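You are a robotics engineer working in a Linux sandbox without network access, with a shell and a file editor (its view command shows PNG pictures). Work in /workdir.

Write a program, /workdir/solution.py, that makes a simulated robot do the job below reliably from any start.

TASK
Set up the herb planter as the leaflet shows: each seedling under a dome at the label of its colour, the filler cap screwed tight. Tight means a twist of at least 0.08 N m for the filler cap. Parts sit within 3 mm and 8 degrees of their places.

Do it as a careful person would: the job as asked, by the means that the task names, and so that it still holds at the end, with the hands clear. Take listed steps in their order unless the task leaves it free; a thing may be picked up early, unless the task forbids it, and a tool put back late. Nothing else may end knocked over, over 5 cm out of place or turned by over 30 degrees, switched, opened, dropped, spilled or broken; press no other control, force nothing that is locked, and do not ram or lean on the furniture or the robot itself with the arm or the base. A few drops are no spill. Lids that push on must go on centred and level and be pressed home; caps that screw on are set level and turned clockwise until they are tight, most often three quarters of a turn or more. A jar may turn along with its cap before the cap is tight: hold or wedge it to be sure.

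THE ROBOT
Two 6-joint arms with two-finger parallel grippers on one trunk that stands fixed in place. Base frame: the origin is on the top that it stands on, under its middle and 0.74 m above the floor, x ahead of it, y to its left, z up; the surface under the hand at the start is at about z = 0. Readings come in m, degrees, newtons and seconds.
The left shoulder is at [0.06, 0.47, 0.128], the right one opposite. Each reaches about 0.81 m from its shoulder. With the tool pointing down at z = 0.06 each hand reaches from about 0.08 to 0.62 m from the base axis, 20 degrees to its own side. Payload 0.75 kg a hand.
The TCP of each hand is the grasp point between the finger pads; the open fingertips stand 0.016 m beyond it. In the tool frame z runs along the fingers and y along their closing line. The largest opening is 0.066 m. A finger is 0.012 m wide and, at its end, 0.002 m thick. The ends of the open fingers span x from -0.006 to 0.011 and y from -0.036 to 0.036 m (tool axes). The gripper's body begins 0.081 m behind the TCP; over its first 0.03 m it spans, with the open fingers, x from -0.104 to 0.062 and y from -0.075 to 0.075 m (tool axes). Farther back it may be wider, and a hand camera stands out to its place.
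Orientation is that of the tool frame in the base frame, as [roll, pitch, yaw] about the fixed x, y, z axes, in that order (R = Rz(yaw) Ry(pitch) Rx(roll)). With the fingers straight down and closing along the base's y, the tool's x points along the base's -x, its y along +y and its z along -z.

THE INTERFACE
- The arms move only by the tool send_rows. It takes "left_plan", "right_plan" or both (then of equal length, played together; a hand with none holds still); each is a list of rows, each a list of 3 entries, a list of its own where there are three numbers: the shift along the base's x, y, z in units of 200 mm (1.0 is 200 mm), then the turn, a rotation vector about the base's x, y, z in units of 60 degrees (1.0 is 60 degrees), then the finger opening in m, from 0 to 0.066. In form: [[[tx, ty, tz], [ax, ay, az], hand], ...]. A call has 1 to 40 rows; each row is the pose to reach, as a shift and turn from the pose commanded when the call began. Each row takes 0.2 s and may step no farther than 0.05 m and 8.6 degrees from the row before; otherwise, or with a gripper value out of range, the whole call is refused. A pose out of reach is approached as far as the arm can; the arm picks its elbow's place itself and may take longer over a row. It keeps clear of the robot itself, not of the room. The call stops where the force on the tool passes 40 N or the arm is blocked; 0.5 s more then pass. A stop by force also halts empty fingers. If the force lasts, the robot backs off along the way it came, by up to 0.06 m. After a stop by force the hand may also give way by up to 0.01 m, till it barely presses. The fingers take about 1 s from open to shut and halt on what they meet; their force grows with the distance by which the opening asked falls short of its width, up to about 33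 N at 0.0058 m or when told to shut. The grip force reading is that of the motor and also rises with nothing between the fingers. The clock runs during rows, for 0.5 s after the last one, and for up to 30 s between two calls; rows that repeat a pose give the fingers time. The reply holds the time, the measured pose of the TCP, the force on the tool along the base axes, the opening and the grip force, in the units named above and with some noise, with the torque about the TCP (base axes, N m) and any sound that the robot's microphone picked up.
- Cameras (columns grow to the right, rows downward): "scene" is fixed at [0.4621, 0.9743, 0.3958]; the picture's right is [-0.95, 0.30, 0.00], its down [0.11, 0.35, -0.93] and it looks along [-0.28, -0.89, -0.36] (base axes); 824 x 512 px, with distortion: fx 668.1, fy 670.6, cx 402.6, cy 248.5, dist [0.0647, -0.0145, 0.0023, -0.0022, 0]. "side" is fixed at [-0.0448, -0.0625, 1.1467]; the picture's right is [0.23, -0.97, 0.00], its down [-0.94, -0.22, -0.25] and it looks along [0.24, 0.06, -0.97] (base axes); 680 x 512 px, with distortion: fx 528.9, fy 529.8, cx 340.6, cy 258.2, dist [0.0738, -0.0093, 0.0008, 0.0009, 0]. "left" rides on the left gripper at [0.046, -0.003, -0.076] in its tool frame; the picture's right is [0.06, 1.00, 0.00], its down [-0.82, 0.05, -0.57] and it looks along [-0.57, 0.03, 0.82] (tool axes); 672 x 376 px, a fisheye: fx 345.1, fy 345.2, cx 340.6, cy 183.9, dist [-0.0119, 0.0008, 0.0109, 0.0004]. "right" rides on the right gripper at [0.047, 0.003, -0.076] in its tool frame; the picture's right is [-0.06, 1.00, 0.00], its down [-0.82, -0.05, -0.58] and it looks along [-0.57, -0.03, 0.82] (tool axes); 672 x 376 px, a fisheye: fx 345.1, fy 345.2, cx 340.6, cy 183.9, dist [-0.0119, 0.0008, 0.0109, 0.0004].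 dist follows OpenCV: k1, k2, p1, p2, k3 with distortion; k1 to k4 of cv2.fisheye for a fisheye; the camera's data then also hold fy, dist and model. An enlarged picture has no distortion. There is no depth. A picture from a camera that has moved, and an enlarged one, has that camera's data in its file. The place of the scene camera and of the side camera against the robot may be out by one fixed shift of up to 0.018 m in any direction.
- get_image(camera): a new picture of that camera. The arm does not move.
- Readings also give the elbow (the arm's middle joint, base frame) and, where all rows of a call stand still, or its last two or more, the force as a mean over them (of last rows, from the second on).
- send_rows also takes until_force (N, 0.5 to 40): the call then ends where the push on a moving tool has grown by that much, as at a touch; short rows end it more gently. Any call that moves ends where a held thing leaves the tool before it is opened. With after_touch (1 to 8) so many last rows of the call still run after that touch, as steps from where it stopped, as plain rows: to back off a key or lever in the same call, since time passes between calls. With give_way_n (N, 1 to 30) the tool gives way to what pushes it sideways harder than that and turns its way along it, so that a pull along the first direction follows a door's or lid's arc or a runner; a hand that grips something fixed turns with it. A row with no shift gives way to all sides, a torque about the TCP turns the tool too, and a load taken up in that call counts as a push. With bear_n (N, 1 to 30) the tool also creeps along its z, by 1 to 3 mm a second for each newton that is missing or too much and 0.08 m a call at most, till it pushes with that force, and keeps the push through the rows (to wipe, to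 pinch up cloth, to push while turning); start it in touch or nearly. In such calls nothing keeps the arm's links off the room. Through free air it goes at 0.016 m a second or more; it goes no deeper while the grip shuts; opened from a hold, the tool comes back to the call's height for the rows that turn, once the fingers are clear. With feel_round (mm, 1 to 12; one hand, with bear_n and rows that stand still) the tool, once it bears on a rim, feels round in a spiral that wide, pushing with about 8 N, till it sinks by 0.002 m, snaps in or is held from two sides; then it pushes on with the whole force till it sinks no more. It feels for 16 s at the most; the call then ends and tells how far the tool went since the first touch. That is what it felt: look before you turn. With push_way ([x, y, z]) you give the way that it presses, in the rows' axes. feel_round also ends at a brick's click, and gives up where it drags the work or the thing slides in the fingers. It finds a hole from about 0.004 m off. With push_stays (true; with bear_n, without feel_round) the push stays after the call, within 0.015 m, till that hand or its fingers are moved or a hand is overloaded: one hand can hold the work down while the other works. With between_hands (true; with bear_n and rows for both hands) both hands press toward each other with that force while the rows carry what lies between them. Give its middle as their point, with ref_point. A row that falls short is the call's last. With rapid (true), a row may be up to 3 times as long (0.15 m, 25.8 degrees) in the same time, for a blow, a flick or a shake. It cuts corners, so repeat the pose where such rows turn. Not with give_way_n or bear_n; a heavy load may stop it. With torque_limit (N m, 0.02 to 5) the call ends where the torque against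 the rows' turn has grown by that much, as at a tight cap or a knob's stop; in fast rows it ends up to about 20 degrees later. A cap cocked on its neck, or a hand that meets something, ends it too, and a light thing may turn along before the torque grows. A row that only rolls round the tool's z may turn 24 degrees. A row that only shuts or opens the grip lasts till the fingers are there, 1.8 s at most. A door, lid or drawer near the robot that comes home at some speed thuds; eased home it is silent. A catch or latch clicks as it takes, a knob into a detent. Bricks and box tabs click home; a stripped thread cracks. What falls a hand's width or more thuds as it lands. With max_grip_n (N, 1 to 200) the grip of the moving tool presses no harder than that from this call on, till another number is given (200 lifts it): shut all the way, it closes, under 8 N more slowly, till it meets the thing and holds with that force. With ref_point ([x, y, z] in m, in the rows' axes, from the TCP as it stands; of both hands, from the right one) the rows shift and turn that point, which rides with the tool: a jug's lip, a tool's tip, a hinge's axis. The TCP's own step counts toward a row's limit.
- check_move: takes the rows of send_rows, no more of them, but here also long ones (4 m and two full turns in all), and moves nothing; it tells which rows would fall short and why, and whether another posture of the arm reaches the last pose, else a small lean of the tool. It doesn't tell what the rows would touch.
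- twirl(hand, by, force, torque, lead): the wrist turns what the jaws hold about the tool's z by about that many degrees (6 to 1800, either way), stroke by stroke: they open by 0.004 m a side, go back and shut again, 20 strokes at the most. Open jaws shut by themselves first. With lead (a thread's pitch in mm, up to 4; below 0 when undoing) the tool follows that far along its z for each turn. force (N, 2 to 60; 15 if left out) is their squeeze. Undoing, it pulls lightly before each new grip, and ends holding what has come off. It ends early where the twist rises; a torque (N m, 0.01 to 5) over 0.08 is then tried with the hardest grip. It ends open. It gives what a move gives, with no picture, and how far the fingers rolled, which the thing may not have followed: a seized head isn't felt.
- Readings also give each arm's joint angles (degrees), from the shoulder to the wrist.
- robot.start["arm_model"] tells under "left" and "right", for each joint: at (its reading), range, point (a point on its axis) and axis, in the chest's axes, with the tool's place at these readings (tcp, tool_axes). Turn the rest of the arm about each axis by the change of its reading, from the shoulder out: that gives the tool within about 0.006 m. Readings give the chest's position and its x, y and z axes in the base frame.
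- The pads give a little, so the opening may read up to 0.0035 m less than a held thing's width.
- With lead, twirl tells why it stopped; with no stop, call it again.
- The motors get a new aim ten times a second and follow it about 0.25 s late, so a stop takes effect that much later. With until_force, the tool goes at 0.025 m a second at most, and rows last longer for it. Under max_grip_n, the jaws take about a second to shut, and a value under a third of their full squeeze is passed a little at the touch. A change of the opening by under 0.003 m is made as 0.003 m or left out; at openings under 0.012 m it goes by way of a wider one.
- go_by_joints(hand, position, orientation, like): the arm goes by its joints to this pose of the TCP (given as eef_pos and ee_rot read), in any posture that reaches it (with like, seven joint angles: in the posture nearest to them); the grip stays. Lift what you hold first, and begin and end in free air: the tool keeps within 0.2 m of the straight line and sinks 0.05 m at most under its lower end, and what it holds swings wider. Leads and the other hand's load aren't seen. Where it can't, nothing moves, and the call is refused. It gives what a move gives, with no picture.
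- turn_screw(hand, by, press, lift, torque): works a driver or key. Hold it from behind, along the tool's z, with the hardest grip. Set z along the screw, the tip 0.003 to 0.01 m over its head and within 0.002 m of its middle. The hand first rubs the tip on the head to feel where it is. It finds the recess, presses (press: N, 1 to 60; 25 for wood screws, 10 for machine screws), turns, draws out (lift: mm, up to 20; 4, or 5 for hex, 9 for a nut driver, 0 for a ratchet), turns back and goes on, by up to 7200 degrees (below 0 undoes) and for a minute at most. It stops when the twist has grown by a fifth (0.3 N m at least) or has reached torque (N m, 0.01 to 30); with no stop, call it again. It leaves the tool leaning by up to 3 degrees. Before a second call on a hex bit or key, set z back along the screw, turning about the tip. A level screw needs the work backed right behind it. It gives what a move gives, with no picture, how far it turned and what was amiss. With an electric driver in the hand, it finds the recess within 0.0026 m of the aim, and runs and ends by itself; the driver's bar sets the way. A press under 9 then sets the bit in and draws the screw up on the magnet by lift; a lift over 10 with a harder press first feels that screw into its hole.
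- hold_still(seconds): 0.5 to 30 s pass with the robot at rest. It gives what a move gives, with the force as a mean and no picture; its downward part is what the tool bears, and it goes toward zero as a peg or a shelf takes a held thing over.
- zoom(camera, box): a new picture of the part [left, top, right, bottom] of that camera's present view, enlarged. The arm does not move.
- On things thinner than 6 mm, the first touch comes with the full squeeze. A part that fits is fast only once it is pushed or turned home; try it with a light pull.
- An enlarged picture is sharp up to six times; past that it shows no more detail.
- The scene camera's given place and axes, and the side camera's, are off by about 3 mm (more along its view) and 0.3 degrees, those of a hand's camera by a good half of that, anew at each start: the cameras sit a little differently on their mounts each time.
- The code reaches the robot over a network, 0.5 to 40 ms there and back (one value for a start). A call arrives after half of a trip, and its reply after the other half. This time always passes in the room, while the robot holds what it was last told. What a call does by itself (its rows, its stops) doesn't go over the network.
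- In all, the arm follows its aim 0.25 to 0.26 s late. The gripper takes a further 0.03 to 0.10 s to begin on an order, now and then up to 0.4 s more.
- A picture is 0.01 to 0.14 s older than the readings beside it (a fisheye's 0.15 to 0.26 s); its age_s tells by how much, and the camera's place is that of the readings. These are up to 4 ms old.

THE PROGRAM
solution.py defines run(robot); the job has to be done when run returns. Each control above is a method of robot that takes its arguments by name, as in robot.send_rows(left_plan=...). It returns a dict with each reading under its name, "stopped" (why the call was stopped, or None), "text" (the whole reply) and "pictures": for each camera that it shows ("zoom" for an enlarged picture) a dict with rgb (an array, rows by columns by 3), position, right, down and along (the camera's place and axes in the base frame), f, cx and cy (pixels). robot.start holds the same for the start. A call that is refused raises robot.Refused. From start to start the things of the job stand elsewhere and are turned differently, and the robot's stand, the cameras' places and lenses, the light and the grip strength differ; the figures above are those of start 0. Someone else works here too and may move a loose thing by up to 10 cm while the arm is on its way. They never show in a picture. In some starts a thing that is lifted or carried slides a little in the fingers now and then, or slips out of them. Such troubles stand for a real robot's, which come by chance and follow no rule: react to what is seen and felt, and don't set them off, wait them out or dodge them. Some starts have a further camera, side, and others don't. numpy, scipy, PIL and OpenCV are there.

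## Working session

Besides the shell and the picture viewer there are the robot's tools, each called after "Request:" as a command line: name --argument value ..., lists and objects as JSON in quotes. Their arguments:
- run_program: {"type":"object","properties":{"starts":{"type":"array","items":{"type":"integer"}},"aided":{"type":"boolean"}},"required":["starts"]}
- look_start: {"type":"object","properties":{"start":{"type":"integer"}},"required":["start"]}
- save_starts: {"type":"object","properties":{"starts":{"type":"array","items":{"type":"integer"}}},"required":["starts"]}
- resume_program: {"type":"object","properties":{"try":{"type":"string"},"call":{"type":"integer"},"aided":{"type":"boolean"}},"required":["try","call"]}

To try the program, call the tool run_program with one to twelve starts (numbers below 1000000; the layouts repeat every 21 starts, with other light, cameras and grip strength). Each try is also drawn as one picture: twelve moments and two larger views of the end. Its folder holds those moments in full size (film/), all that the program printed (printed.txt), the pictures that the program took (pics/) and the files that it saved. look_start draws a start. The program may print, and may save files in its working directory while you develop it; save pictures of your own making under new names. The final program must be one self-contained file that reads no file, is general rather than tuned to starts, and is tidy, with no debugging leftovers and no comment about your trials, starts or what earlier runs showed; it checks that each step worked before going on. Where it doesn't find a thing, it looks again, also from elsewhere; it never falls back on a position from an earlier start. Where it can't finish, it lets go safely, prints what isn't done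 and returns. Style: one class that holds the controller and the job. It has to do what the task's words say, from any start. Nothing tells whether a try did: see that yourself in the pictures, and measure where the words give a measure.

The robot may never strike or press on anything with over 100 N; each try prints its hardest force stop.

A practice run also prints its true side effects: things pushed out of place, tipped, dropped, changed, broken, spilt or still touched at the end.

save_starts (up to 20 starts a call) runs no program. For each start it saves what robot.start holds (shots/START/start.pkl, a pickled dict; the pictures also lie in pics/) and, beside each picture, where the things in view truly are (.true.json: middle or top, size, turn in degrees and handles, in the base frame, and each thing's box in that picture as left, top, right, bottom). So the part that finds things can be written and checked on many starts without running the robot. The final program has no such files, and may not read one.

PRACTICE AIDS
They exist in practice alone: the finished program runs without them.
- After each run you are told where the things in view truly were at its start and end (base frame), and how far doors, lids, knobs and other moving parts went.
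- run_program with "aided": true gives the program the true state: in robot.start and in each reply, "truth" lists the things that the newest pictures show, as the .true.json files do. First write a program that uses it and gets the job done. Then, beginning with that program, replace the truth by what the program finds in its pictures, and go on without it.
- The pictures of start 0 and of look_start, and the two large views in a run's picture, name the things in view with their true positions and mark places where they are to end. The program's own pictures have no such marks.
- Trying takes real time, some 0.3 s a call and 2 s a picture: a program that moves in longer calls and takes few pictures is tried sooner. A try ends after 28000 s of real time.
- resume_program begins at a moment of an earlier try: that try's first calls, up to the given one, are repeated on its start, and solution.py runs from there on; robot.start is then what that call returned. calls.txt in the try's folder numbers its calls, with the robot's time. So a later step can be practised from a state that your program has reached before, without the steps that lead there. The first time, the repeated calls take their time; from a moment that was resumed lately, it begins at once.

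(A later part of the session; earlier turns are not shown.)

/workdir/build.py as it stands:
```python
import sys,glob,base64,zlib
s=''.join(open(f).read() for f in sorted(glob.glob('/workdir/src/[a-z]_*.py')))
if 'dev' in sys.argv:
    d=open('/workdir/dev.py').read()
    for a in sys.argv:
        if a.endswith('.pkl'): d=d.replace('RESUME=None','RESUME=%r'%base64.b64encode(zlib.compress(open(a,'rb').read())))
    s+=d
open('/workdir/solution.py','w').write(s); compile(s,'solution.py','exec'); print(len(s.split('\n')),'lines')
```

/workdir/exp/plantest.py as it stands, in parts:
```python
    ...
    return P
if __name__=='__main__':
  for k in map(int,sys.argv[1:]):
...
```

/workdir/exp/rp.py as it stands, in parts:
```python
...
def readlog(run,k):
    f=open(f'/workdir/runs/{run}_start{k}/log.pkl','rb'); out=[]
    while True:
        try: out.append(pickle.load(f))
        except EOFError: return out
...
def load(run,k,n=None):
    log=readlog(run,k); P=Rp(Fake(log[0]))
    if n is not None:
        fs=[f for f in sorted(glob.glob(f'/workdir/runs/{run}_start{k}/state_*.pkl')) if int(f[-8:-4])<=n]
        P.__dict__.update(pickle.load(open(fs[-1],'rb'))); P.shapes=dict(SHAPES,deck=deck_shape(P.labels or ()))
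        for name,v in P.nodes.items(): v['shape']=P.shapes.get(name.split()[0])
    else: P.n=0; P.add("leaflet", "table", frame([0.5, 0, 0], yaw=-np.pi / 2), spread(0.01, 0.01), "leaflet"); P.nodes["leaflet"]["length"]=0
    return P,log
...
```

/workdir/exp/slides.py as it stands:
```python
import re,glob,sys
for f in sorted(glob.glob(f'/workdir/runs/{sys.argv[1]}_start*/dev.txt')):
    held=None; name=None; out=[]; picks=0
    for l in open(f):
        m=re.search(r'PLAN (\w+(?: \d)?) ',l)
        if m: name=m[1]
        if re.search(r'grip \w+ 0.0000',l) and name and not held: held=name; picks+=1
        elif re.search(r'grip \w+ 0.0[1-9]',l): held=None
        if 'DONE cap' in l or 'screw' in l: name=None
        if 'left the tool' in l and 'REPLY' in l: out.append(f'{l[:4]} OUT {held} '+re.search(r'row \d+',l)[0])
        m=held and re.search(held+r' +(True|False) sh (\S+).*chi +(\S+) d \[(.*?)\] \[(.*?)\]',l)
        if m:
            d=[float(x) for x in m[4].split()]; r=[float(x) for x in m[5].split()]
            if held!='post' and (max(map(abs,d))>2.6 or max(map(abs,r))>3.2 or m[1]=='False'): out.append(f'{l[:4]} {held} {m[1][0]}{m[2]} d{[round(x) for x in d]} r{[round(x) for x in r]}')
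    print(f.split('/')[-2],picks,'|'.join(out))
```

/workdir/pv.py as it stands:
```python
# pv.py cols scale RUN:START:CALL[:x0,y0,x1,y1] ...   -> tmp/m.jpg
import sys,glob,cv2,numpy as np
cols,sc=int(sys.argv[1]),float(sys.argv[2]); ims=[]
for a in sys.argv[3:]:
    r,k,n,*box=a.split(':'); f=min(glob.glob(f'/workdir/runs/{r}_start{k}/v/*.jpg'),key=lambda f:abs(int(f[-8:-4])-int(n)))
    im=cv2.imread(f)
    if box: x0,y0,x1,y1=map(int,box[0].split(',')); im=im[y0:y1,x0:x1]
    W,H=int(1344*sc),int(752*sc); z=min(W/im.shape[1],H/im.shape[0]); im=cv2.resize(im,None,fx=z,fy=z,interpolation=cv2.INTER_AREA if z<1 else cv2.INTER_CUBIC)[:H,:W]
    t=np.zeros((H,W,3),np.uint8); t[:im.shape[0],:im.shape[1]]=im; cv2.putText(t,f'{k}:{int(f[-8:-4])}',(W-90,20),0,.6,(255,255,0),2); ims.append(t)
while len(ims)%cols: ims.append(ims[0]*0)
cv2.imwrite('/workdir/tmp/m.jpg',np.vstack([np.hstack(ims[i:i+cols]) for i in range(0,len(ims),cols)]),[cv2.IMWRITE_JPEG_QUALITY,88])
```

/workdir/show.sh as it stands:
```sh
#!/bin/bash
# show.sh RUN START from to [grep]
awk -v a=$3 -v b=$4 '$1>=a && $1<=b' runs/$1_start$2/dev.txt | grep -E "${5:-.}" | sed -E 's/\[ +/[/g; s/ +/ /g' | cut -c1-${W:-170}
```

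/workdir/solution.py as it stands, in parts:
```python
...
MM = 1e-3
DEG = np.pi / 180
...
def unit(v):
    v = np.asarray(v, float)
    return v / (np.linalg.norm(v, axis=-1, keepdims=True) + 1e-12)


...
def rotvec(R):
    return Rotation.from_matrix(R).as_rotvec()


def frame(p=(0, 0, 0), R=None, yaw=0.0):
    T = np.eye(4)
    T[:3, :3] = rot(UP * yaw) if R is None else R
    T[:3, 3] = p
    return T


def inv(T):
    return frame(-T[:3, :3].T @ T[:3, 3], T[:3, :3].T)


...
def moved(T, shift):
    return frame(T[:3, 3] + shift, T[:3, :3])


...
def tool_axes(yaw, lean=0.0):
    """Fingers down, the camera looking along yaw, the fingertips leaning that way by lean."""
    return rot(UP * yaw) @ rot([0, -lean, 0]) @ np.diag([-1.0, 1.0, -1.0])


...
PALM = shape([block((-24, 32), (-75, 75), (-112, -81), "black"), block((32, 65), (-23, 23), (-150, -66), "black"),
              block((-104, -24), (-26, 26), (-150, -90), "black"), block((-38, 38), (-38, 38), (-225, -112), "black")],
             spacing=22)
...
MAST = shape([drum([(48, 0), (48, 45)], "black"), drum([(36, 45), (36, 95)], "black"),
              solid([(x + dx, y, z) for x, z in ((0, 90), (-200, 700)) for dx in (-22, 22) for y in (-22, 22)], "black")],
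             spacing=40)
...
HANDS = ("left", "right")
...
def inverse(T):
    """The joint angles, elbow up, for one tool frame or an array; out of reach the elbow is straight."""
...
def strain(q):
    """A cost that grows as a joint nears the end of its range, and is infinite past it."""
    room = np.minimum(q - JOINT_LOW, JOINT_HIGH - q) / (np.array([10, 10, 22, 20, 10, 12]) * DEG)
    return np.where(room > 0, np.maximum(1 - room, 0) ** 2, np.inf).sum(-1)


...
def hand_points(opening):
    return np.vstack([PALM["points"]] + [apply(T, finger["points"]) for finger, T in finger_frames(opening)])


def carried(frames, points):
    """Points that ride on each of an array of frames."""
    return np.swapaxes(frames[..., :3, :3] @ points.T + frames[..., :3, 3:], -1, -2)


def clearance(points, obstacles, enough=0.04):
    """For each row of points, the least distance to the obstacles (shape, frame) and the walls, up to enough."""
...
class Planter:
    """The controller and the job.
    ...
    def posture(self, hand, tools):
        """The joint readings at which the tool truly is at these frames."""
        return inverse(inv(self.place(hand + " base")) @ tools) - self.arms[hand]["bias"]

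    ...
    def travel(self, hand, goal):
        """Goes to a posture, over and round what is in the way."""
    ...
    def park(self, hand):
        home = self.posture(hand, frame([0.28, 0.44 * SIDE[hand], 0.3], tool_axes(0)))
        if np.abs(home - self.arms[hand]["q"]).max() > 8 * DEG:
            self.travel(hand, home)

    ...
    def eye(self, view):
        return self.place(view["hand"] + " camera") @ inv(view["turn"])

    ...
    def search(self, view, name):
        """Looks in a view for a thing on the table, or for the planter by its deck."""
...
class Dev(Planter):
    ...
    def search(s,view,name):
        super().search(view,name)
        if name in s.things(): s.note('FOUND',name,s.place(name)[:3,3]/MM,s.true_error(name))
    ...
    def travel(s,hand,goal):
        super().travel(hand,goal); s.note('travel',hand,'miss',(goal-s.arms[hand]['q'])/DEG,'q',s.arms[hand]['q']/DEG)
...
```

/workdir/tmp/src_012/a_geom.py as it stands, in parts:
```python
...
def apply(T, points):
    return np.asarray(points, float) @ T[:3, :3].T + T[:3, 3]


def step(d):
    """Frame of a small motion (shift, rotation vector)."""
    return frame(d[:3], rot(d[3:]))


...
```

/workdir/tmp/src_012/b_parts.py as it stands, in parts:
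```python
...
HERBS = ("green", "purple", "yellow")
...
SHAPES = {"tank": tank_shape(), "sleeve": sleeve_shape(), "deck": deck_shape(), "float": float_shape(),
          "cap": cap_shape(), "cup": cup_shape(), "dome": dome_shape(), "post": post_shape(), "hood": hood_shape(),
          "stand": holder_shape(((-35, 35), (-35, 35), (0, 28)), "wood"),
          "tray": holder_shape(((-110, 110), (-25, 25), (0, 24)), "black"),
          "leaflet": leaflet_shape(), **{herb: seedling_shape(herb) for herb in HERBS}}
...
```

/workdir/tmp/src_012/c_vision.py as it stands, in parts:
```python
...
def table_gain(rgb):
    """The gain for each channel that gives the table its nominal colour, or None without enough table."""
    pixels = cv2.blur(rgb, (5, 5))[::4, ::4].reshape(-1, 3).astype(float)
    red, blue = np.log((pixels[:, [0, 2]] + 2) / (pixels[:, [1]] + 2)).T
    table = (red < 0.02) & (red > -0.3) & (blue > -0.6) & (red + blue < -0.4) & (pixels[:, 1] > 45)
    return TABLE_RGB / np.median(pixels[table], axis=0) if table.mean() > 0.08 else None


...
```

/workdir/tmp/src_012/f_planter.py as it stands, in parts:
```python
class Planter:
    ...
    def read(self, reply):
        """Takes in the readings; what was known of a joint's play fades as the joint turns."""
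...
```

```bash
cd /workdir && python3 pv.py 2 0.6 012:35:336 012:37:353 && W=150 ./show.sh 012 35 324 332 'PLAN|dome|cup 1|look'
```

```text
 324 895 1055 look left tcp [249.42 -158.55 160.61]
 324 895 1056 dome 1 True sh 0.94 len 24 shown 0.42 chi 4.0 d [0.74 -1.00 0.60] [-0.12 0.03 0.01] err [-1.84 0.84 -0.45] tilt 0.1/0
 324 895 1056 STATE before dome 1 324
 324 895 1057 PLAN dome 1 right lean 0 cost 0.1 None
 328 918 1072 look right tcp [273.57 -298.12 109.27]
 328 918 1072 dome 1 True sh 0.92 len 105 shown 0.93 chi 1.2 d [-0.31 -0.15 -0.07] [-0.34 0.16 0.00] err [-1.84 0.87 -0.45] tilt 0.1/0
 330 921 1076 look right tcp [274.28 -297.22 89.51]
 330 921 1076 dome 1 True sh 0.80 len 94 shown 0.85 chi 1.1 d [-0.13 -0.08 -0.23] [-0.21 0.23 -0.00] err [-1.69 0.94 -0.43] tilt 0.1/0
```

View /workdir/tmp/m.jpg

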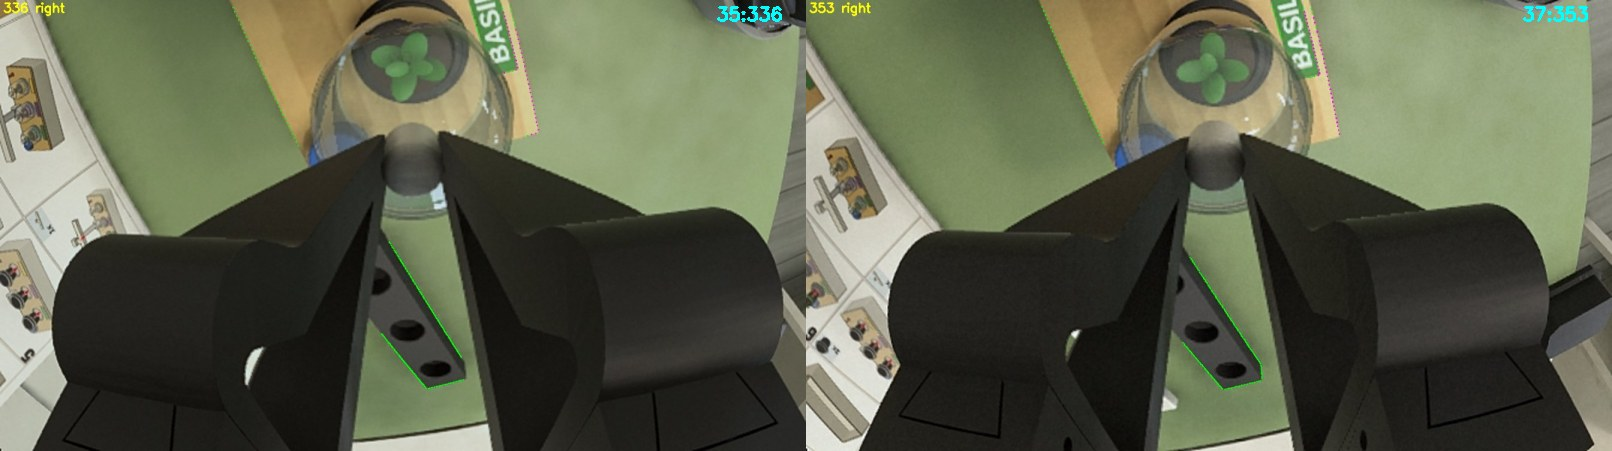

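```bash
cd /workdir && n=$(grep 'STATE before purple' runs/012_start27/dev.txt | awk '{print $1}'); W=185 ./show.sh 012 27 $n $((n+22)) 'PLAN|purple|steer|REPLY|DROP|grip|look' | head -34; python3 - <<'E'
exec(open('/workdir/exp/rp.py').read())
log=readlog('012',27)
for r in log:
    if r.get('stopped'):
        print(r['n'],r['text'][:900]); print([round(x[0][2]*200,1) for x in r['args']['left_plan']]); print([t for t in r.get('truth',[]) if 'shiso' in t['name']])
P,log=load('012',35,324)
r=[r for r in log if r['n']==336][0]; rgb=r['pictures']['right']['rgb']*P.arms['right']['gain']; print(P.arms['right']['gain'],table_gain(r['pictures']['right']['rgb']))
for y in (60,100): 
    row=rgb[y,430:456:2]; print(np.log((row[:,[0,2]]+4)/(row[:,[1]]+4)).T.round(2),row[:,1].round())
E
```

```text
 239 656 797 look left tcp [236.61 108.65 163.32]
 239 656 798 STATE before purple 239
 239 656 798 PLAN purple left lean 0 cost 0.0 None
 240 665 803 REPLY None ['stops so far: 1, the hardest at 40 N']
 241 665 805 look left tcp [424.30 547.88 117.76]
 241 665 805 purple True sh 0.80 len 48 shown 1.00 chi 0.3 d [0.01 0.08 0.41] [0.03 -0.12 0.00] err [3.06 -3.71 -0.51] tilt 0.1/0
 242 667 806 REPLY None ['stops so far: 1, the hardest at 40 N']
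 242 667 806 steer left free miss [-1.51 1.17 0.23] rot [0.03 0.00 0.04] z 100.0
 243 667 808 look left tcp [425.98 544.99 99.76]
 243 667 808 purple True sh 0.77 len 56 shown 1.00 chi 0.9 d [-0.12 0.09 0.46] [0.14 -0.24 0.00] err [3.06 -3.77 -0.43] tilt 0.1/0
 244 669 810 REPLY None ['stops so far: 1, the hardest at 40 N']
 244 669 810 steer left touch miss [-0.12 0.66 -0.44] rot [-0.10 0.09 -0.00] z 63.1
 245 672 812 REPLY None ['stops so far: 1, the hardest at 40 N']
 245 672 812 grip left 0.0000 width 36.5
 246 674 814 REPLY None ['stops so far: 1, the hardest at 40 N']
 246 674 814 steer left free miss [0.90 0.21 1.90] rot [-0.01 -0.20 -0.14] z 121.4
 247 677 816 REPLY stopped in row 6 (left hand): the held thing left the tool; the commanded pose is now the measured one ['stops so far: 1, the hardest at 40 N', 'stopped in row 6 (lef
 248 679 818 REPLY None ['stops so far: 1, the hardest at 40 N']
 248 679 818 grip left 0.0000 width 0.0
 248 679 818 DROPPED purple [425.78 545.76 126.68]
 248 679 818 DROPPED to table
 249 681 819 REPLY None ['stops so far: 1, the hardest at 40 N']
 249 681 819 grip left 0.0200 width 20.1
 250 684 820 REPLY None ['stops so far: 1, the hardest at 40 N']
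 251 684 822 look left tcp [390.58 548.91 233.41]
 251 684 822 purple False sh 0.26 len 7 shown 1.00 chi 4.9 d [-5.65 7.33 -0.03] [-0.17 -0.02 0.43] err [4.07 -32.78 20.57] tilt 0.1/82
 252 688 825 REPLY None ['stops so far: 1, the hardest at 40 N']
 253 688 827 look left tcp [348.86 478.55 296.49]
 253 688 827 purple False sh 0.14 len 5 shown 1.00 chi 1.2 d [-4.35 3.55 0.06] [0.09 0.03 0.23] err [4.07 -32.78 20.57] tilt 0.1/82
 254 692 829 REPLY None ['stops so far: 1, the hardest at 40 N']
 255 692 833 look left tcp [427.16 514.50 233.71]
 255 692 833 purple False sh 0.20 len 6 shown 1.00 chi 0.7 d [1.32 2.49 0.10] [-0.03 -0.07 0.09] err [4.07 -32.78 20.57] tilt 0.1/82
 256 701 838 REPLY None ['stops so far: 1, the hardest at 40 N']
 257 701 839 look left tcp [336.70 596.67 296.76]
125 t: 354.9
left_eef_pos: [0.2779, 0.4451, 0.2966]
left_ee_rot: [178.3, -0.2, -179.7]
left_contact_force: [-1.1, -0.3, -2.1]
left_ft_torque: [0.03, -0.15, 0.02]
left_grip_width: 0.0657
left_grasp_force: 0.1
left_joint angles: [8.0, -24.6, 0.0, 100.9, -1.7, 104.2, 7.8]
left_elbow: [-0.0099, 0.48, 0.4258]
right_eef_pos: [0.2792, 0.1505, 0.1398]
right_ee_rot: [179.6, -29.6, 54.1]
right_contact_force: [-7.3, -27.5, -7.9]
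right_ft_torque: [0.32, -0.13, 0.03]
right_grip_width: 0.0657
right_grasp_force: 0.1
right_joint angles: [73.5, 49.5, 0.0, 33.5, -10.5, 69.1, -159.2]
right_elbow: [0.136, -0.2139, 0.2769]
right joints allow a turn about the tool's z of: [330.0, -10.0]
chest position: [-0.0001, 0.0002, 0.128]
chest axes: [[1.0, 0.0, 0.0], [0.0, 1.0, 0.0], [0.0, 0.0, 1.0]]
stops so far: 1, the hardest at 40 N
stopped in row 4 (right hand): the force on the tool passed its limit at 40 N (the readiTraceback (most recent call last):
  File "<stdin>", line 5, in <module>
KeyError: 'left_plan'
```

```bash
cd /workdir && W=185 ./show.sh 012 27 112 134 'PLAN|cap|steer|travel|REPLY s|TROUB|grip|look|screw' | head -34; python3 - <<'E'
exec(open('/workdir/exp/rp.py').read())
log=readlog('012',27)
for r in log:
    if 120<=r['n']<=128 and 'right_contact_force' in r and r['control']=='send_rows':
        k=[k for k in r['args'] if 'plan' in k][0]
        print(r['n'],k,len(r['args'][k]),{a:b for a,b in r['args'].items() if a!=k},r['right_contact_force'],r['right_eef_pos'],r['stopped'])
P,log=load('012',35,324)
r=[r for r in log if r['n']==336][0]; rgb=r['pictures']['right']['rgb']*P.arms['right']['gain']; print(P.arms['right']['gain'],table_gain(r['pictures']['right']['rgb']))
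for y in (60,100): 
    row=rgb[y,430:456:2]; print(np.log((row[:,[0,2]]+4)/(row[:,[1]]+4)).T.round(2),row[:,1].round())
E
```

```text
 112 338 415 travel right miss [0.03 0.31 0.04 0.09 0.15 0.08] q [74.01 48.61 36.58 -11.45 65.65 -159.37]
 113 338 417 look right tcp [279.32 148.92 134.53]
 113 338 417 cap True sh 0.90 len 73 shown 0.89 chi 10.4 d [-0.39 -1.00 -2.28] [0.42 0.03 -0.01] err [-1.00 -2.48 0.71] tilt 0.8/2
 114 340 419 steer right free miss [-0.25 -0.32 2.90] rot [0.02 0.24 -0.12] z 117.9
 115 340 421 look right tcp [279.84 149.12 115.03]
 115 340 422 cap True sh 0.91 len 75 shown 0.92 chi 2.9 d [0.16 0.29 -0.55] [-0.00 0.06 0.00] err [-1.29 -2.47 0.24] tilt 0.3/2
 115 340 422 doubt deck cap 0.43
 116 342 424 steer right free miss [0.94 0.46 -0.55] rot [0.27 0.01 0.03] z 112.2
 117 344 426 steer right free miss [0.04 -1.75 -0.60] rot [-0.05 -0.17 0.02] z 112.2
 118 345 427 steer right free miss [0.17 0.56 -0.70] rot [0.02 0.03 -0.23] z 112.2
 118 345 427 OVER cap deck [0.55 -0.23 9.69 -0.09 0.04 -0.20] err [-1.56 -2.14 0.14] tilt 0.1/2 | err [-3.11 -2.14 3.18] tilt 0.0/0 yaw -0.0
 119 346 429 steer right touch miss [-0.53 0.47 -3.01] rot [0.11 0.03 -0.22] z 106.2
 119 346 429 lower cap 0.0030 0.0060
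 120 348 432 steer right touch miss [-0.22 -0.45 -3.39] rot [-0.02 -0.37 -0.04] z 100.2
 120 348 432 lower cap -0.0030 0.0004
 121 349 433 grip right 0.0532 width 52.8
 122 351 434 steer right free miss [0.03 0.60 2.14] rot [0.19 0.39 -0.00] z 140.0
 123 353 436 grip right 0.0660 width 65.7
 124 353 437 look right tcp [278.54 148.39 138.10]
 124 353 438 cap True sh 1.00 len 67 shown 1.00 chi 0.5 d [0.18 0.31 -0.71] [-0.03 0.01 -0.02] err [-1.30 -2.24 -0.24] tilt 0.1/0
 125 355 440 REPLY stopped in row 4 (right hand): the force on the tool passed its limit at 40 N (the readings are from after the stop); the commanded pose is now the measured one ['sto
 127 368 448 travel right miss [-0.91 -0.22 0.26 0.38 -0.24 -0.73] q [9.08 -23.76 99.58 0.43 103.15 4.58]
 128 376 454 travel left miss [-0.08 -0.03 0.26 0.06 0.10 -0.34] q [-54.32 7.38 98.71 1.65 74.25 -150.07]
 129 376 456 look left tcp [286.00 155.62 138.59]
 129 376 456 cap True sh 0.84 len 59 shown 1.00 chi 0.9 d [0.56 0.04 0.02] [-0.00 0.28 -0.02] err [-1.27 -2.33 -0.36] tilt 0.1/0
 130 379 460 steer left free miss [-0.44 0.22 0.52] rot [-0.02 -0.09 -0.15] z 119.6
 131 379 462 look left tcp [285.19 156.40 119.07]
 131 379 462 cap True sh 0.90 len 76 shown 1.00 chi 0.7 d [0.04 -0.19 0.10] [0.12 0.05 -0.00] err [-1.31 -2.41 -0.36] tilt 0.1/0
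 132 381 466 steer left touch miss [-1.14 0.78 -0.44] rot [-0.13 -0.20 -0.07] z 102.6
 133 383 467 steer left touch miss [0.15 -0.70 0.97] rot [0.07 0.10 -0.07] z 102.6
 134 384 468 steer left touch miss [0.56 -1.20 0.37] rot [0.17 0.30 -0.07] z 102.6
120 right_plan 5 {} [-5.8, -19.9, -4.6] [0.2768, 0.156, 0.1042] None
121 right_plan 4 {} [-4.6, -16.1, -5.9] [0.2761, 0.156, 0.1058] None
122 right_plan 8 {} [4.6, 16.7, 5.6] [0.276, 0.1553, 0.1386] None
123 right_plan 4 {} [-6.7, -20.7, -8.3] [0.2755, 0.155, 0.1388] None
125 right_plan 36 {} [-7.3, -27.5, -7.9] [0.2792, 0.1505, 0.1398] stopped in row 4 (right hand): the force on the tool passed its limit at 40 N (the readings are from after the stop); the commanded pose is now the measured one
126 right_plan 36 {} [14.2, 9.7, 8.4] [0.4005, -0.2869, 0.2927] None
127 right_plan 25 {} [7.9, 2.4, 4.8] [0.2853, -0.4323, 0.3005] None
128 left_plan 34 {} [4.2, 1.8, 2.0] [0.2849, -0.4326, 0.3002] None
[0.73 0.79 0.86] [0.69 0.76 0.82]
[[ 0.06  0.07  0.06  0.06  0.04 -0.06 -0.09 -0.08 -0.08 -0.09 -0.09 -0.08 -0.08]
 [-0.3  -0.3  -0.3  -0.29 -0.33 -0.31 -0.29 -0.28 -0.29 -0.31 -0.3  -0.3  -0.28]] [174. 173. 173. 175. 147. 133. 135. 135. 135. 135. 136. 136. 138.]
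[[ 0.13  0.14  0.13  0.07  0.04  0.04  0.05  0.05  0.01 -0.05 -0.08 -0.08 -0.08]
 [-0.31 -0.33 -0.34 -0.32 -0.29 -0.29 -0.29 -0.29 -0.29 -0.28 -0.26 -0.25 -0.26]] [162. 160. 160. 172. 177. 178. 176. 176. 175. 145. 146. 148. 149.]
```

```bash
cd /workdir && for k in 31 37 40; do grep -B3 TROUBLE runs/012_start$k/dev.txt | grep -E 'steer.*touch|TROUBLE' | head -14| sed -E 's/\[ +/[/g; s/ +/ /g' | cut -d' ' -f2,5- | cut -c1-90 | sed "s/^/$k: /"; done | uniq | head -40; echo; W=150 ./show.sh 012 39 0 175 'OVER|lower|WIGGLE|screw|DONE' | cut -d' ' -f2,5- | head -30; python3 - <<'E'
exec(open('/workdir/exp/rp.py').read())
last=None
for r in readlog('012',39):
    for t in r.get('truth') or []:
        if t['name'] in('planter tank',):
            v=(t['centre'],t['yaw'])
            if v!=last: print(r['n'],v,end='; '); last=v
E
```

```text
31: 150 steer left touch miss [0.53 -0.07 -1.21] rot [0.03 -0.15 0.10] z 100.2
31: 151 steer left touch miss [0.04 0.34 -3.09] rot [-0.06 -0.26 0.09] z 100.2
31: 151 TROUBLE NoneType: None
31: 232 steer right touch miss [0.45 0.31 -2.18] rot [-0.06 0.05 0.18] z 58.5
31: 233 steer right touch miss [-1.69 -0.56 -2.28] rot [0.14 0.45 -0.20] z 58.5
31: 234 steer right touch miss [-1.44 -0.04 -3.85] rot [-0.07 0.15 -0.03] z 58.5
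31: 234 TROUBLE NoneType: None
31: 242 steer right touch miss [-0.58 1.46 1.36] rot [-0.02 -0.33 -0.01] z 58.5
31: 243 steer right touch miss [-0.40 -1.56 -0.93] rot [0.09 0.48 0.00] z 58.5
31: 244 steer right touch miss [0.24 2.87 4.29] rot [-0.03 -0.62 0.00] z 58.5
31: 244 TROUBLE NoneType: None
37: 81 steer right touch miss [-0.21 -0.47 -1.73] rot [-0.08 0.04 0.05] z 35.0
37: 82 steer right touch miss [-1.20 -0.83 -4.64] rot [-0.18 0.14 -0.05] z 35.0
37: 82 TROUBLE NoneType: None
37: 115 TROUBLE NoneType: None
37: 353 TROUBLE NoneType: None
37: 365 TROUBLE NoneType: None
37: 374 TROUBLE NoneType: None
37: 383 TROUBLE NoneType: None
37: 394 TROUBLE NoneType: None
37: 424 TROUBLE NoneType: None
37: 436 TROUBLE NoneType: None
37: 445 TROUBLE NoneType: None
37: 454 TROUBLE NoneType: None
37: 485 TROUBLE NoneType: None
40: 85 steer right touch miss [-0.16 0.87 1.09] rot [-0.01 0.02 0.00] z 35.1
40: 86 steer right touch miss [-0.16 0.56 -0.91] rot [0.00 0.01 -0.07] z 35.1
40: 87 steer right touch miss [-1.10 -1.38 -3.20] rot [-0.49 0.21 -0.06] z 35.1
40: 87 TROUBLE NoneType: None

66 OVER float tank [0.21 -0.26 28.71 -0.03 -0.05 -0.03] err [1.27 -2.77 0.29] tilt 0.1/0 | err [0.38 -3.03 -0.04] tilt 0.1/0 yaw -0.5
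67 lower float 0.0210 0.0195
68 lower float 0.0130 0.0136
69 lower float 0.0050 0.0054
70 lower float -0.0030 0.0002
74 DONE float [0.21 0.03 0.00] [-0.12 0.28 -0.12] {'name': 'level float', 'centre': [0.198, 0.069, 0.053], 'size': [0.024, 0.024, 0.089], 'ya
98 OVER deck tank [-0.40 0.34 25.79 0.16 0.05 0.01] err [0.49 -3.27 2.95] tilt 0.2/0 yaw -0.6 | err [0.74 -2.84 -0.04] tilt 0.1/0 yaw -0.6
99 lower deck 0.0187 0.0189
100 lower deck 0.0115 0.0130
101 lower deck 0.0043 0.0057
102 lower deck -0.0030 0.0025
106 DONE deck [0.60 -0.05 0.77] [-0.18 -1.21 0.02] {'name': 'planter deck', 'centre': [0.23, -0.056, 0.088], 'size': [0.3, 0.13, 0.042], 'yaw
125 OVER cap deck [0.12 -0.31 9.13 -0.08 -0.04 -0.02] err [0.12 -2.15 -0.79] tilt 0.9/1 | err [0.71 -2.94 1.65] tilt 0.9/1 yaw -0.6
126 lower cap 0.0030 0.0038
127 lower cap -0.0030 -0.0003
141 screw 308.9740 []
157 screw 308.6216 []
171 screw 12.0958 [9.77 12.10]
175 DONE cap [0.12 -0.25 -3.61] [0.14 1.06 -0.02] {'name': 'filler cap', 'centre': [0.182, -0.195, 0.086], 'size': [0.034, 0.034, 0.016], 'ya
0 ([0.23, -0.057, 0.035], 87.0); 157 ([0.229, -0.07, 0.035], 87.0); 
```

```bash
cd /workdir && W=160 ./show.sh 012 39 141 162 'look|steer|grip|screw|cap |deck |tank ' | cut -d' ' -f2,5- | head -48; python3 - <<'E'
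exec(open('/workdir/exp/rp.py').read())
for r in readlog('012',39):
    if 140<=r['n']<=160:
        t=[(t['centre'],t['tilt']) for t in r.get('truth') or [] if t['name'] in('planter tank','planter deck')]
        print(r['n'],r['control'][:4],r.get('right_eef_pos'),r.get('right_contact_force'),t)
E
```

```text
141 screw 308.9740 []
142 grip right 0.0532 width 52.7
143 steer right free miss [-0.06 -0.50 0.26] rot [0.07 -0.07 -0.16] z 133.8
144 grip right 0.0660 width 65.8
145 look right tcp [181.91 -183.28 133.65]
145 deck True sh 0.98 len 120 shown 0.14 chi 2.1 d [-1.47 0.63 -1.14] [-0.03 0.48 0.46] err [0.27 -2.38 4.71] tilt 0.8/0 yaw -0.4
145 cap True sh 0.92 len 65 shown 1.00 chi 2.2 d [0.36 -0.25 -2.34] [-0.25 0.91 -0.02] err [-0.16 -2.70 -0.18] tilt 0.2/0
149 look right tcp [182.51 -184.74 134.42]
149 cap True sh 0.66 len 46 shown 1.00 chi 0.2 d [0.00 0.17 0.08] [0.38 0.04 -0.00] err [-0.20 -2.66 -0.08] tilt 0.3/0
149 deck True sh 1.00 len 75 shown 0.10 chi 3.2 d [-0.02 -0.72 -0.53] [0.23 0.39 -0.31] err [0.78 -2.45 4.70] tilt 0.8/0 yaw -0.6
150 steer right free miss [-0.67 0.22 -0.64] rot [-0.07 -0.12 -0.04] z 117.1
151 look right tcp [182.62 -183.77 117.71]
151 cap True sh 0.71 len 57 shown 1.00 chi 0.2 d [0.09 -0.03 -0.18] [-0.08 -0.17 0.00] err [-0.12 -2.52 -0.01] tilt 0.2/0
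151 deck True sh 0.90 len 78 shown 0.11 chi 2.9 d [-0.29 0.22 -1.13] [-0.12 0.33 -0.01] err [0.77 -2.42 4.69] tilt 0.8/0 yaw -0.6
152 steer right touch miss [-1.26 -0.23 -0.53] rot [-0.03 -0.26 0.20] z 100.1
153 steer right touch miss [-0.57 0.28 -0.12] rot [-0.05 0.03 -0.11] z 100.1
154 grip right 0.0000 width 33.1
157 screw 308.6216 []
158 grip right 0.0532 width 52.9
159 steer right free miss [-0.15 0.47 -0.02] rot [-0.06 0.25 0.03] z 132.6
160 grip right 0.0660 width 66.0
161 look right tcp [183.30 -182.24 132.83]
161 deck False sh 0.12 len 76 shown 0.14 chi 2.9 d [0.81 1.59 -0.99] [-0.08 0.52 0.97] err [1.75 9.62 4.70] tilt 0.8/0 yaw -0.6
161 cap True sh 0.90 len 43 shown 0.75 chi 17.2 d [-13.19 -0.86 -1.56] [-0.31 0.11 0.77] err [-0.43 -1.98 1.35] tilt 0.2/0
140 send [0.1807, -0.1826, 0.0998] [3.4, 5.1, 11.8] [([0.23, -0.057, 0.035], 0), ([0.23, -0.058, 0.085], 0)]
141 send [0.1803, -0.1829, 0.0993] [1.0, 0.1, 1.8] [([0.23, -0.057, 0.035], 0), ([0.23, -0.058, 0.085], 0)]
142 send [0.1803, -0.1829, 0.0991] [3.1, 9.1, 2.1] [([0.23, -0.057, 0.035], 0), ([0.23, -0.058, 0.085], 0)]
143 send [0.1802, -0.1824, 0.1338] [-0.3, 2.4, -4.5] [([0.23, -0.057, 0.035], 0), ([0.23, -0.058, 0.085], 0)]
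144 send [0.1801, -0.1824, 0.1339] [1.4, 5.9, -0.6] [([0.23, -0.057, 0.035], 0), ([0.23, -0.058, 0.085], 0)]
145 get_ None None [([0.23, -0.057, 0.035], 0), ([0.23, -0.058, 0.085], 0)]
146 send [0.1808, -0.1824, 0.1789] [-1.9, -3.3, 0.7] [([0.23, -0.057, 0.035], 0), ([0.23, -0.058, 0.085], 0)]
147 send [0.1809, -0.1833, 0.1375] [0.2, 1.4, 6.4] [([0.23, -0.057, 0.035], 0), ([0.23, -0.058, 0.085], 0)]
148 send [0.1807, -0.1838, 0.1346] [-3.3, -6.1, -1.9] [([0.23, -0.057, 0.035], 0), ([0.23, -0.058, 0.085], 0)]
149 get_ None None [([0.23, -0.057, 0.035], 0), ([0.23, -0.058, 0.085], 0)]
150 send [0.1808, -0.1829, 0.1178] [-0.1, -2.7, -0.1] [([0.23, -0.057, 0.035], 0), ([0.23, -0.058, 0.085], 0)]
151 get_ None None [([0.23, -0.057, 0.035], 0), ([0.23, -0.058, 0.085], 0)]
152 send [0.1815, -0.1824, 0.1006] [2.9, 3.7, 4.2] [([0.23, -0.057, 0.035], 0), ([0.23, -0.058, 0.085], 0)]
153 send [0.1808, -0.1829, 0.1002] [-1.1, -0.8, -2.5] [([0.23, -0.057, 0.035], 0), ([0.23, -0.058, 0.085], 0)]
154 send [0.1808, -0.1827, 0.1005] [-1.7, -3.3, 0.0] [([0.23, -0.057, 0.035], 0), ([0.23, -0.058, 0.085], 0)]
155 send [0.1811, -0.1822, 0.0992] [-0.8, -2.5, 4.8] [([0.23, -0.057, 0.035], 0), ([0.23, -0.058, 0.085], 0)]
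156 send [0.1808, -0.1823, 0.0976] [-2.4, -2.9, 2.9] [([0.23, -0.057, 0.035], 0), ([0.231, -0.058, 0.085], 0)]
157 send [0.1814, -0.1795, 0.0975] [-1.6, 2.1, 0.1] [([0.229, -0.07, 0.035], 0), ([0.229, -0.07, 0.085], 0)]
158 send [0.1812, -0.1808, 0.0976] [-2.5, -1.7, -1.9] [([0.229, -0.07, 0.035], 0), ([0.229, -0.07, 0.085], 0)]
159 send [0.1812, -0.1812, 0.1327] [-2.6, -5.1, -7.6] [([0.229, -0.07, 0.035], 0), ([0.229, -0.07, 0.085], 0)]
160 send [0.1816, -0.1813, 0.1329] [0.3, -2.3, -4.1] [([0.229, -0.07, 0.035], 0), ([0.229, -0.07, 0.085], 0)]
```

```bash
cd /workdir && cp solution.py tmp/solution_012.py && python3 build.py >/dev/null && cat >> solution.py <<'E'


def run(robot):
    import pickle
    P = Planter(robot); P.floor = 0.15; out = []; rng = np.random.default_rng(1)
    for hand in HANDS: P.park(hand)
    hand = 'left'; arm = P.arms[hand]
    P.travel(hand, P.posture(hand, frame([0.15, 0.25, 0.25], tool_axes(-60 * DEG))))
    origin = arm['shoulder'] @ arm['command']
    def row(T): return [((T - origin)[:3, 3] / 0.2).tolist(), (rotvec(T[:3, :3] @ origin[:3, :3].T) / (60 * DEG)).tolist(), 0.066]
    n = 0
    while n < 700:
        phi, z = rng.uniform(-10, 120) * DEG, rng.choice([0.02, 0.02, 0.06, 0.11, 0.18, 0.26])
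        R = tool_axes(rng.uniform(-180, 180) * DEG, rng.choice([0, 0, 0, 20, -20, 40, -40]) * DEG)
        way = np.array([np.cos(phi), np.sin(phi), 0]); c = np.array([-0.3 * z, 0, z])
        A, B = frame(c + 0.24 * way, R), frame(c + 0.02 * way, R)
        q = inverse(inv(arm['shoulder']) @ np.array([A, B]))
        if not np.isfinite(strain(q)).all() or np.abs(q[:, 5] - arm['q'][5]).max() > 150 * DEG: continue
        n += 1
        try: r = robot.check_move(left_plan=[row(A), row(B)])
        except robot.Refused as e: r = dict(text='REF ' + str(e))
        out.append((A, B, r['text']))
    pickle.dump(out, open('probe.pkl', 'wb')); print(out[0][2][:400])
E
python3 -c "compile(open('/workdir/solution.py').read(),'s','exec')"
```

```text
(no output)
```

Request:
run_program --starts '[22]' --aided true

```text
start 22: the program ran to its end; ended at 17 s after 703 calls; force stops 0; side effects: none; picture: runs/013_start22/film.png
truly, at the start (base frame, m): planter tank middle [0.254, 0.05, 0.035], turned -86.0 degrees; level float middle [0.135, -0.069, 0.045], turned -35.0 degrees; planter deck middle [0.438, 0.067, 0.021], turned -85.0 degrees; planting cup middle [0.178, 0.299, 0.024], turned -86.0 degrees; basil seedling middle [0.368, 0.281, 0.044], turned -96.0 degrees; seedling dome middle [0.3, -0.162, 0.035], turned -3.0 degrees; planting cup middle [0.264, 0.344, 0.024], turned 24.0 degrees; shiso seedling middle [0.388, 0.513, 0.04], turned 109.0 degrees; seedling dome middle [0.227, -0.258, 0.035], turned -90.0 degrees; planting cup middle [0.306, 0.55, 0.024], turned -101.0 degrees; chive seedling middle [0.375, 0.356, 0.044], turned -26.0 degrees; seedling dome middle [0.238, -0.388, 0.035], turned 39.0 degrees; lamp post middle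 [0.464, -0.325, 0.084], turned -116.0 degrees; lamp hood middle [0.513, 0.475, 0.015], turned -86.0 degrees; filler cap middle [0.468, -0.24, 0.008], turned 89.0 degrees; post holder middle [0.464, -0.325, 0.014], turned -116.0 degrees
truly, at the end (base frame, m): planter tank middle [0.254, 0.05, 0.035], turned -86.0 degrees; level float middle [0.135, -0.069, 0.045], turned -35.0 degrees; planter deck middle [0.438, 0.067, 0.021], turned -85.0 degrees; planting cup middle [0.178, 0.299, 0.024], turned -86.0 degrees; basil seedling middle [0.368, 0.281, 0.044], turned -96.0 degrees; seedling dome middle [0.3, -0.162, 0.035], turned -3.0 degrees; planting cup middle [0.264, 0.344, 0.024], turned 24.0 degrees; shiso seedling middle [0.388, 0.513, 0.04], turned 109.0 degrees; seedling dome middle [0.227, -0.258, 0.035], turned -90.0 degrees; planting cup middle [0.306, 0.55, 0.024], turned -101.0 degrees; chive seedling middle [0.375, 0.356, 0.044], turned -26.0 degrees; seedling dome middle [0.238, -0.388, 0.035], turned 39.0 degrees; lamp post middle [0.464, -0.325, 0.084], turned -116.0 degrees; lamp hood middle [0.513, 0.475, 0.015], turned -86.0 degrees; filler cap middle [0.468, -0.24, 0.008], turned 89.0 degrees; seedling holder middle [0.375, 0.356, 0.012], turned -96.0 degrees
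left hand would fall short: row 2 (row 2: the arm would meet the robot's body; short by 0.068 m and 0.0 degrees; no clear posture reaches the last pose from here)
```

```bash
cd /workdir && python3 build.py dev && cat > exp/probe.py <<'E'
exec(open('/workdir/exp/rp.py').read())
import re,collections
out=pickle.load(open('/workdir/runs/013_start22/probe.pkl','rb'))
print(collections.Counter(re.sub(r'[\d.]+','#',t)[:110] for _,_,t in out).most_common(6))
D=[]
for A,B,t in out:
    m=re.search(r"row 2: the arm would meet the robot's body; short by ([\d.]+) m and ([\d.]+)",t)
    if m and 'row 1' not in t and float(m[2])<1: D.append(moved(B,unit((A-B)[:3,3])*float(m[1])))
D=np.array(D); print(len(D))
if __name__=='__main__':
    q=inverse(inv(frame([.06,.47,.128]))@D)
    palm=clearance(carried(D,PALM['points']),[(MAST,np.eye(4))],.1); fing=clearance(carried(D,hand_points(.066)[len(PALM['points']):]),[(MAST,np.eye(4))],.1)
    for z in np.unique(D[:,2,3].round(2)):
        k=D[:,2,3].round(2)==z; print(z,k.sum(),'least',np.percentile(np.minimum(palm,fing)[k]/MM,[0,10,50,90,100]),'palm',np.percentile(palm[k]/MM,[0,10,50,90]),'fing',np.percentile(fing[k]/MM,[0,10,50,90]))
E
python3 exp/probe.py
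```

```text
1992 lines
[("left hand would fall short: row # (row #: the arm would meet the robot's body; short by # m and # degrees; no ", 680), ('left hand would fall short: row #, # (row #: joint # at its end (# is at the shoulder); short by # m and # deg', 11), ('every row is in reach', 6), ("left hand would fall short: row # (row #: the arm would meet the robot's body; short by # m and # degrees; ano", 3)]
683
0.02 229 least [-18.43  -9.     2.48   6.78  12.03] palm [-18.43  -9.     3.9   12.73] fing [-10.4    1.46   7.58  43.22]
0.06 154 least [-20.12 -11.8   -2.84   6.01  11.71] palm [-20.12 -11.8   -2.7   24.45] fing [-8.39 -1.27  5.3  42.36]
0.11 97 least [-20.72 -11.93  -4.28  -0.58   4.79] palm [-20.72 -11.93  -3.82  10.17] fing [-9.62 -4.91  1.4  24.96]
0.18 107 least [-17.52 -12.86  -5.72  -0.81   5.8 ] palm [-17.52 -12.86  -5.34   5.11] fing [-11.53  -5.19   0.18  56.34]
0.26 96 least [-18.38 -11.93  -5.63  -0.17   6.17] palm [-18.38 -11.93  -4.76   4.97] fing [-11.52  -5.35   0.6   34.44]
```

```bash
cd /workdir && cat > exp/stats.py <<'E'
# stats.py RUN : seats, lags, wiggles, doubts, misses of the vision
exec(open('/workdir/exp/rp.py').read())
import re,collections
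C=lambda:collections.defaultdict(list)
L,F,D,Z,W,S,O=C(),C(),C(),C(),C(),C(),C(); kd=lambda n:'seed' if n in HERBS else n
num=lambda s:np.array([float(x) for x in re.findall(r'-?\d+\.\d+',s)])
for f in sorted(glob.glob(f'/workdir/runs/{sys.argv[1]}_start*/dev.txt')):
    k=f.split('start')[1].split('/')[0]
    for l in open(f):
        if m:=re.search(r'lower (\w+)(?: \d)? (\S+) (\S+)',l):
            h,r=float(m[2])*1e3,float(m[3])*1e3; (F if h<-2 else L)[kd(m[1])].append(r if h<-2 else r-h)
        if m:=re.search(r'doubt .*?(\w+)(?: \d)? (\d+\.\d+)$',l): D[kd(m[1])].append(float(m[2]))
        if m:=re.search(r'WIGGLE (\w+)',l): W[kd(m[1])].append(k+':'+l[:4].strip())
        if m:=re.search(r'OVER (\w+)',l): O[kd(m[1])].append(1)
        if m:=re.search(r'DONE (\w+)(?: \d)? \[(.*?)\] \[(.*?)\]',l):
            d=np.r_[num(m[2])*MM,num(m[3])*DEG]; c=SHAPES[m[1]]['corners']
            Z[kd(m[1])].append([np.hypot(*d[:2])/MM,(apply(step(d),c)-c)[:,2].max()/MM,np.linalg.norm(d[3:5])/DEG])
        if m:=re.search(r'    (\w+)(?: \d)? +(True|False) sh (\S+) len +(\d+) shown (\S+)',l): S[kd(m[1])].append((m[2]=='True',float(m[3])))
for k in F:
    z=np.array(Z[k] or [[0,0,0]])
    print(k.ljust(5),len(O[k]),'lag',np.percentile(L[k] or [0],[50,90,100]).round(1),'end',np.percentile(F[k],[0,50,100]).round(1),'doubt',len(D[k]),np.percentile(D[k] or [0],[50,100]).round(2),'side %.1f'%z[:,0].max(),'proud',np.sort(z[:,1])[-3:].round(1),'tilt %.1f'%z[:,2].max(),'wig',*W[k])
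print(' '.join('%s %d%%/%.2f'%(k,100*np.mean([a for a,b in v]),np.median([b for a,b in v])) for k,v in S.items()))
E
python3 exp/stats.py 012; python3 exp/slides.py 012 | cut -c1-260; python3 pv.py 2 0.6 012:27:251 012:27:253
```

```text
float 12 lag [0.5 1.2 1.7] end [-0.6 -0.2  0.2] doubt 12 [0.34 0.42] side 0.8 proud [0.1 0.1 0.1] tilt 0.6 wig
deck  12 lag [0.1 0.7 1.8] end [-0.2  0.   2.5] doubt 24 [0.75 0.79] side 0.6 proud [0.4 0.4 4.1] tilt 1.2 wig
cap   13 lag [0.2 1.  3. ] end [-0.7  0.3  1. ] doubt 13 [0.42 1.49] side 0.3 proud [-3.7 -3.5 -3.3] tilt 1.1 wig
cup   33 lag [-0.1  0.7  1.2] end [-1.7 -0.2  1.1] doubt 33 [0.31 0.35] side 1.2 proud [0.3 0.4 0.4] tilt 0.7 wig
seed  35 lag [0.3 1.5 2.6] end [-0.4  0.2  1.7] doubt 45 [0.51 1.37] side 1.6 proud [0.3 0.4 0.5] tilt 1.1 wig
dome  30 lag [-0.   1.6  2.9] end [-2.  -0.3  3.7] doubt 24 [0.34 0.47] side 1.5 proud [0.2 0.3 0.3] tilt 0.7 wig 39:351 39:352
post  8 lag [-0.3  2.5  3.9] end [0.  0.7 1.5] doubt 17 [0.51 2.65] side 0.7 proud [0.1 0.2 0.2] tilt 0.5 wig 29:377
hood  8 lag [0.2 1.7 2.4] end [-0.5  1.2  1.7] doubt 18 [0.53 0.83] side 0.5 proud [0.5 0.6 0.6] tilt 1.6 wig
deck 90%/0.94 tank 97%/1.00 hood 94%/0.96 tray 97%/0.99 seed 98%/0.76 cup 95%/0.90 float 100%/0.96 stand 99%/0.98 cap 98%/0.97 dome 97%/0.91 post 100%/0.91 sleeve 100%/0.79
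012_start22 3 
012_start23 15 
012_start26 16  143 cap T0.91 d[1, 0, 0] r[2, -4, 0]| 225 cup 2 T0.93 d[-1, -1, -4] r[-2, 2, 0]
012_start27 9  247 OUT purple row 6
012_start29 16  403 hood T0.76 d[-1, 1, 3] r[0, 1, 0]| 407 hood F0.57 d[0, 2, 1] r[0, 1, 1]| 408 hood F0.54 d[0, 1, 2] r[0, 1, 1]
012_start31 16  327 yellow T0.70 d[0, -1, -4] r[0, 0, 0]
012_start32 16  230 cup 3 T0.93 d[3, 1, 0] r[1, -1, 0]
012_start35 13 
012_start37 14  328 yellow F0.42 d[0, 0, 1] r[0, 0, 0]
012_start38 15 
012_start39 15   89 deck T0.69 d[-1, 0, -6] r[0, -1, 0]| 367 dome 3 T0.84 d[-1, 0, -5] r[0, 0, 0]
012_start40 15  218 cup 2 T0.92 d[-2, -3, 0] r[-1, 1, 0]| 314 yellow F0.41 d[0, 0, 1] r[0, 0, 0]
```

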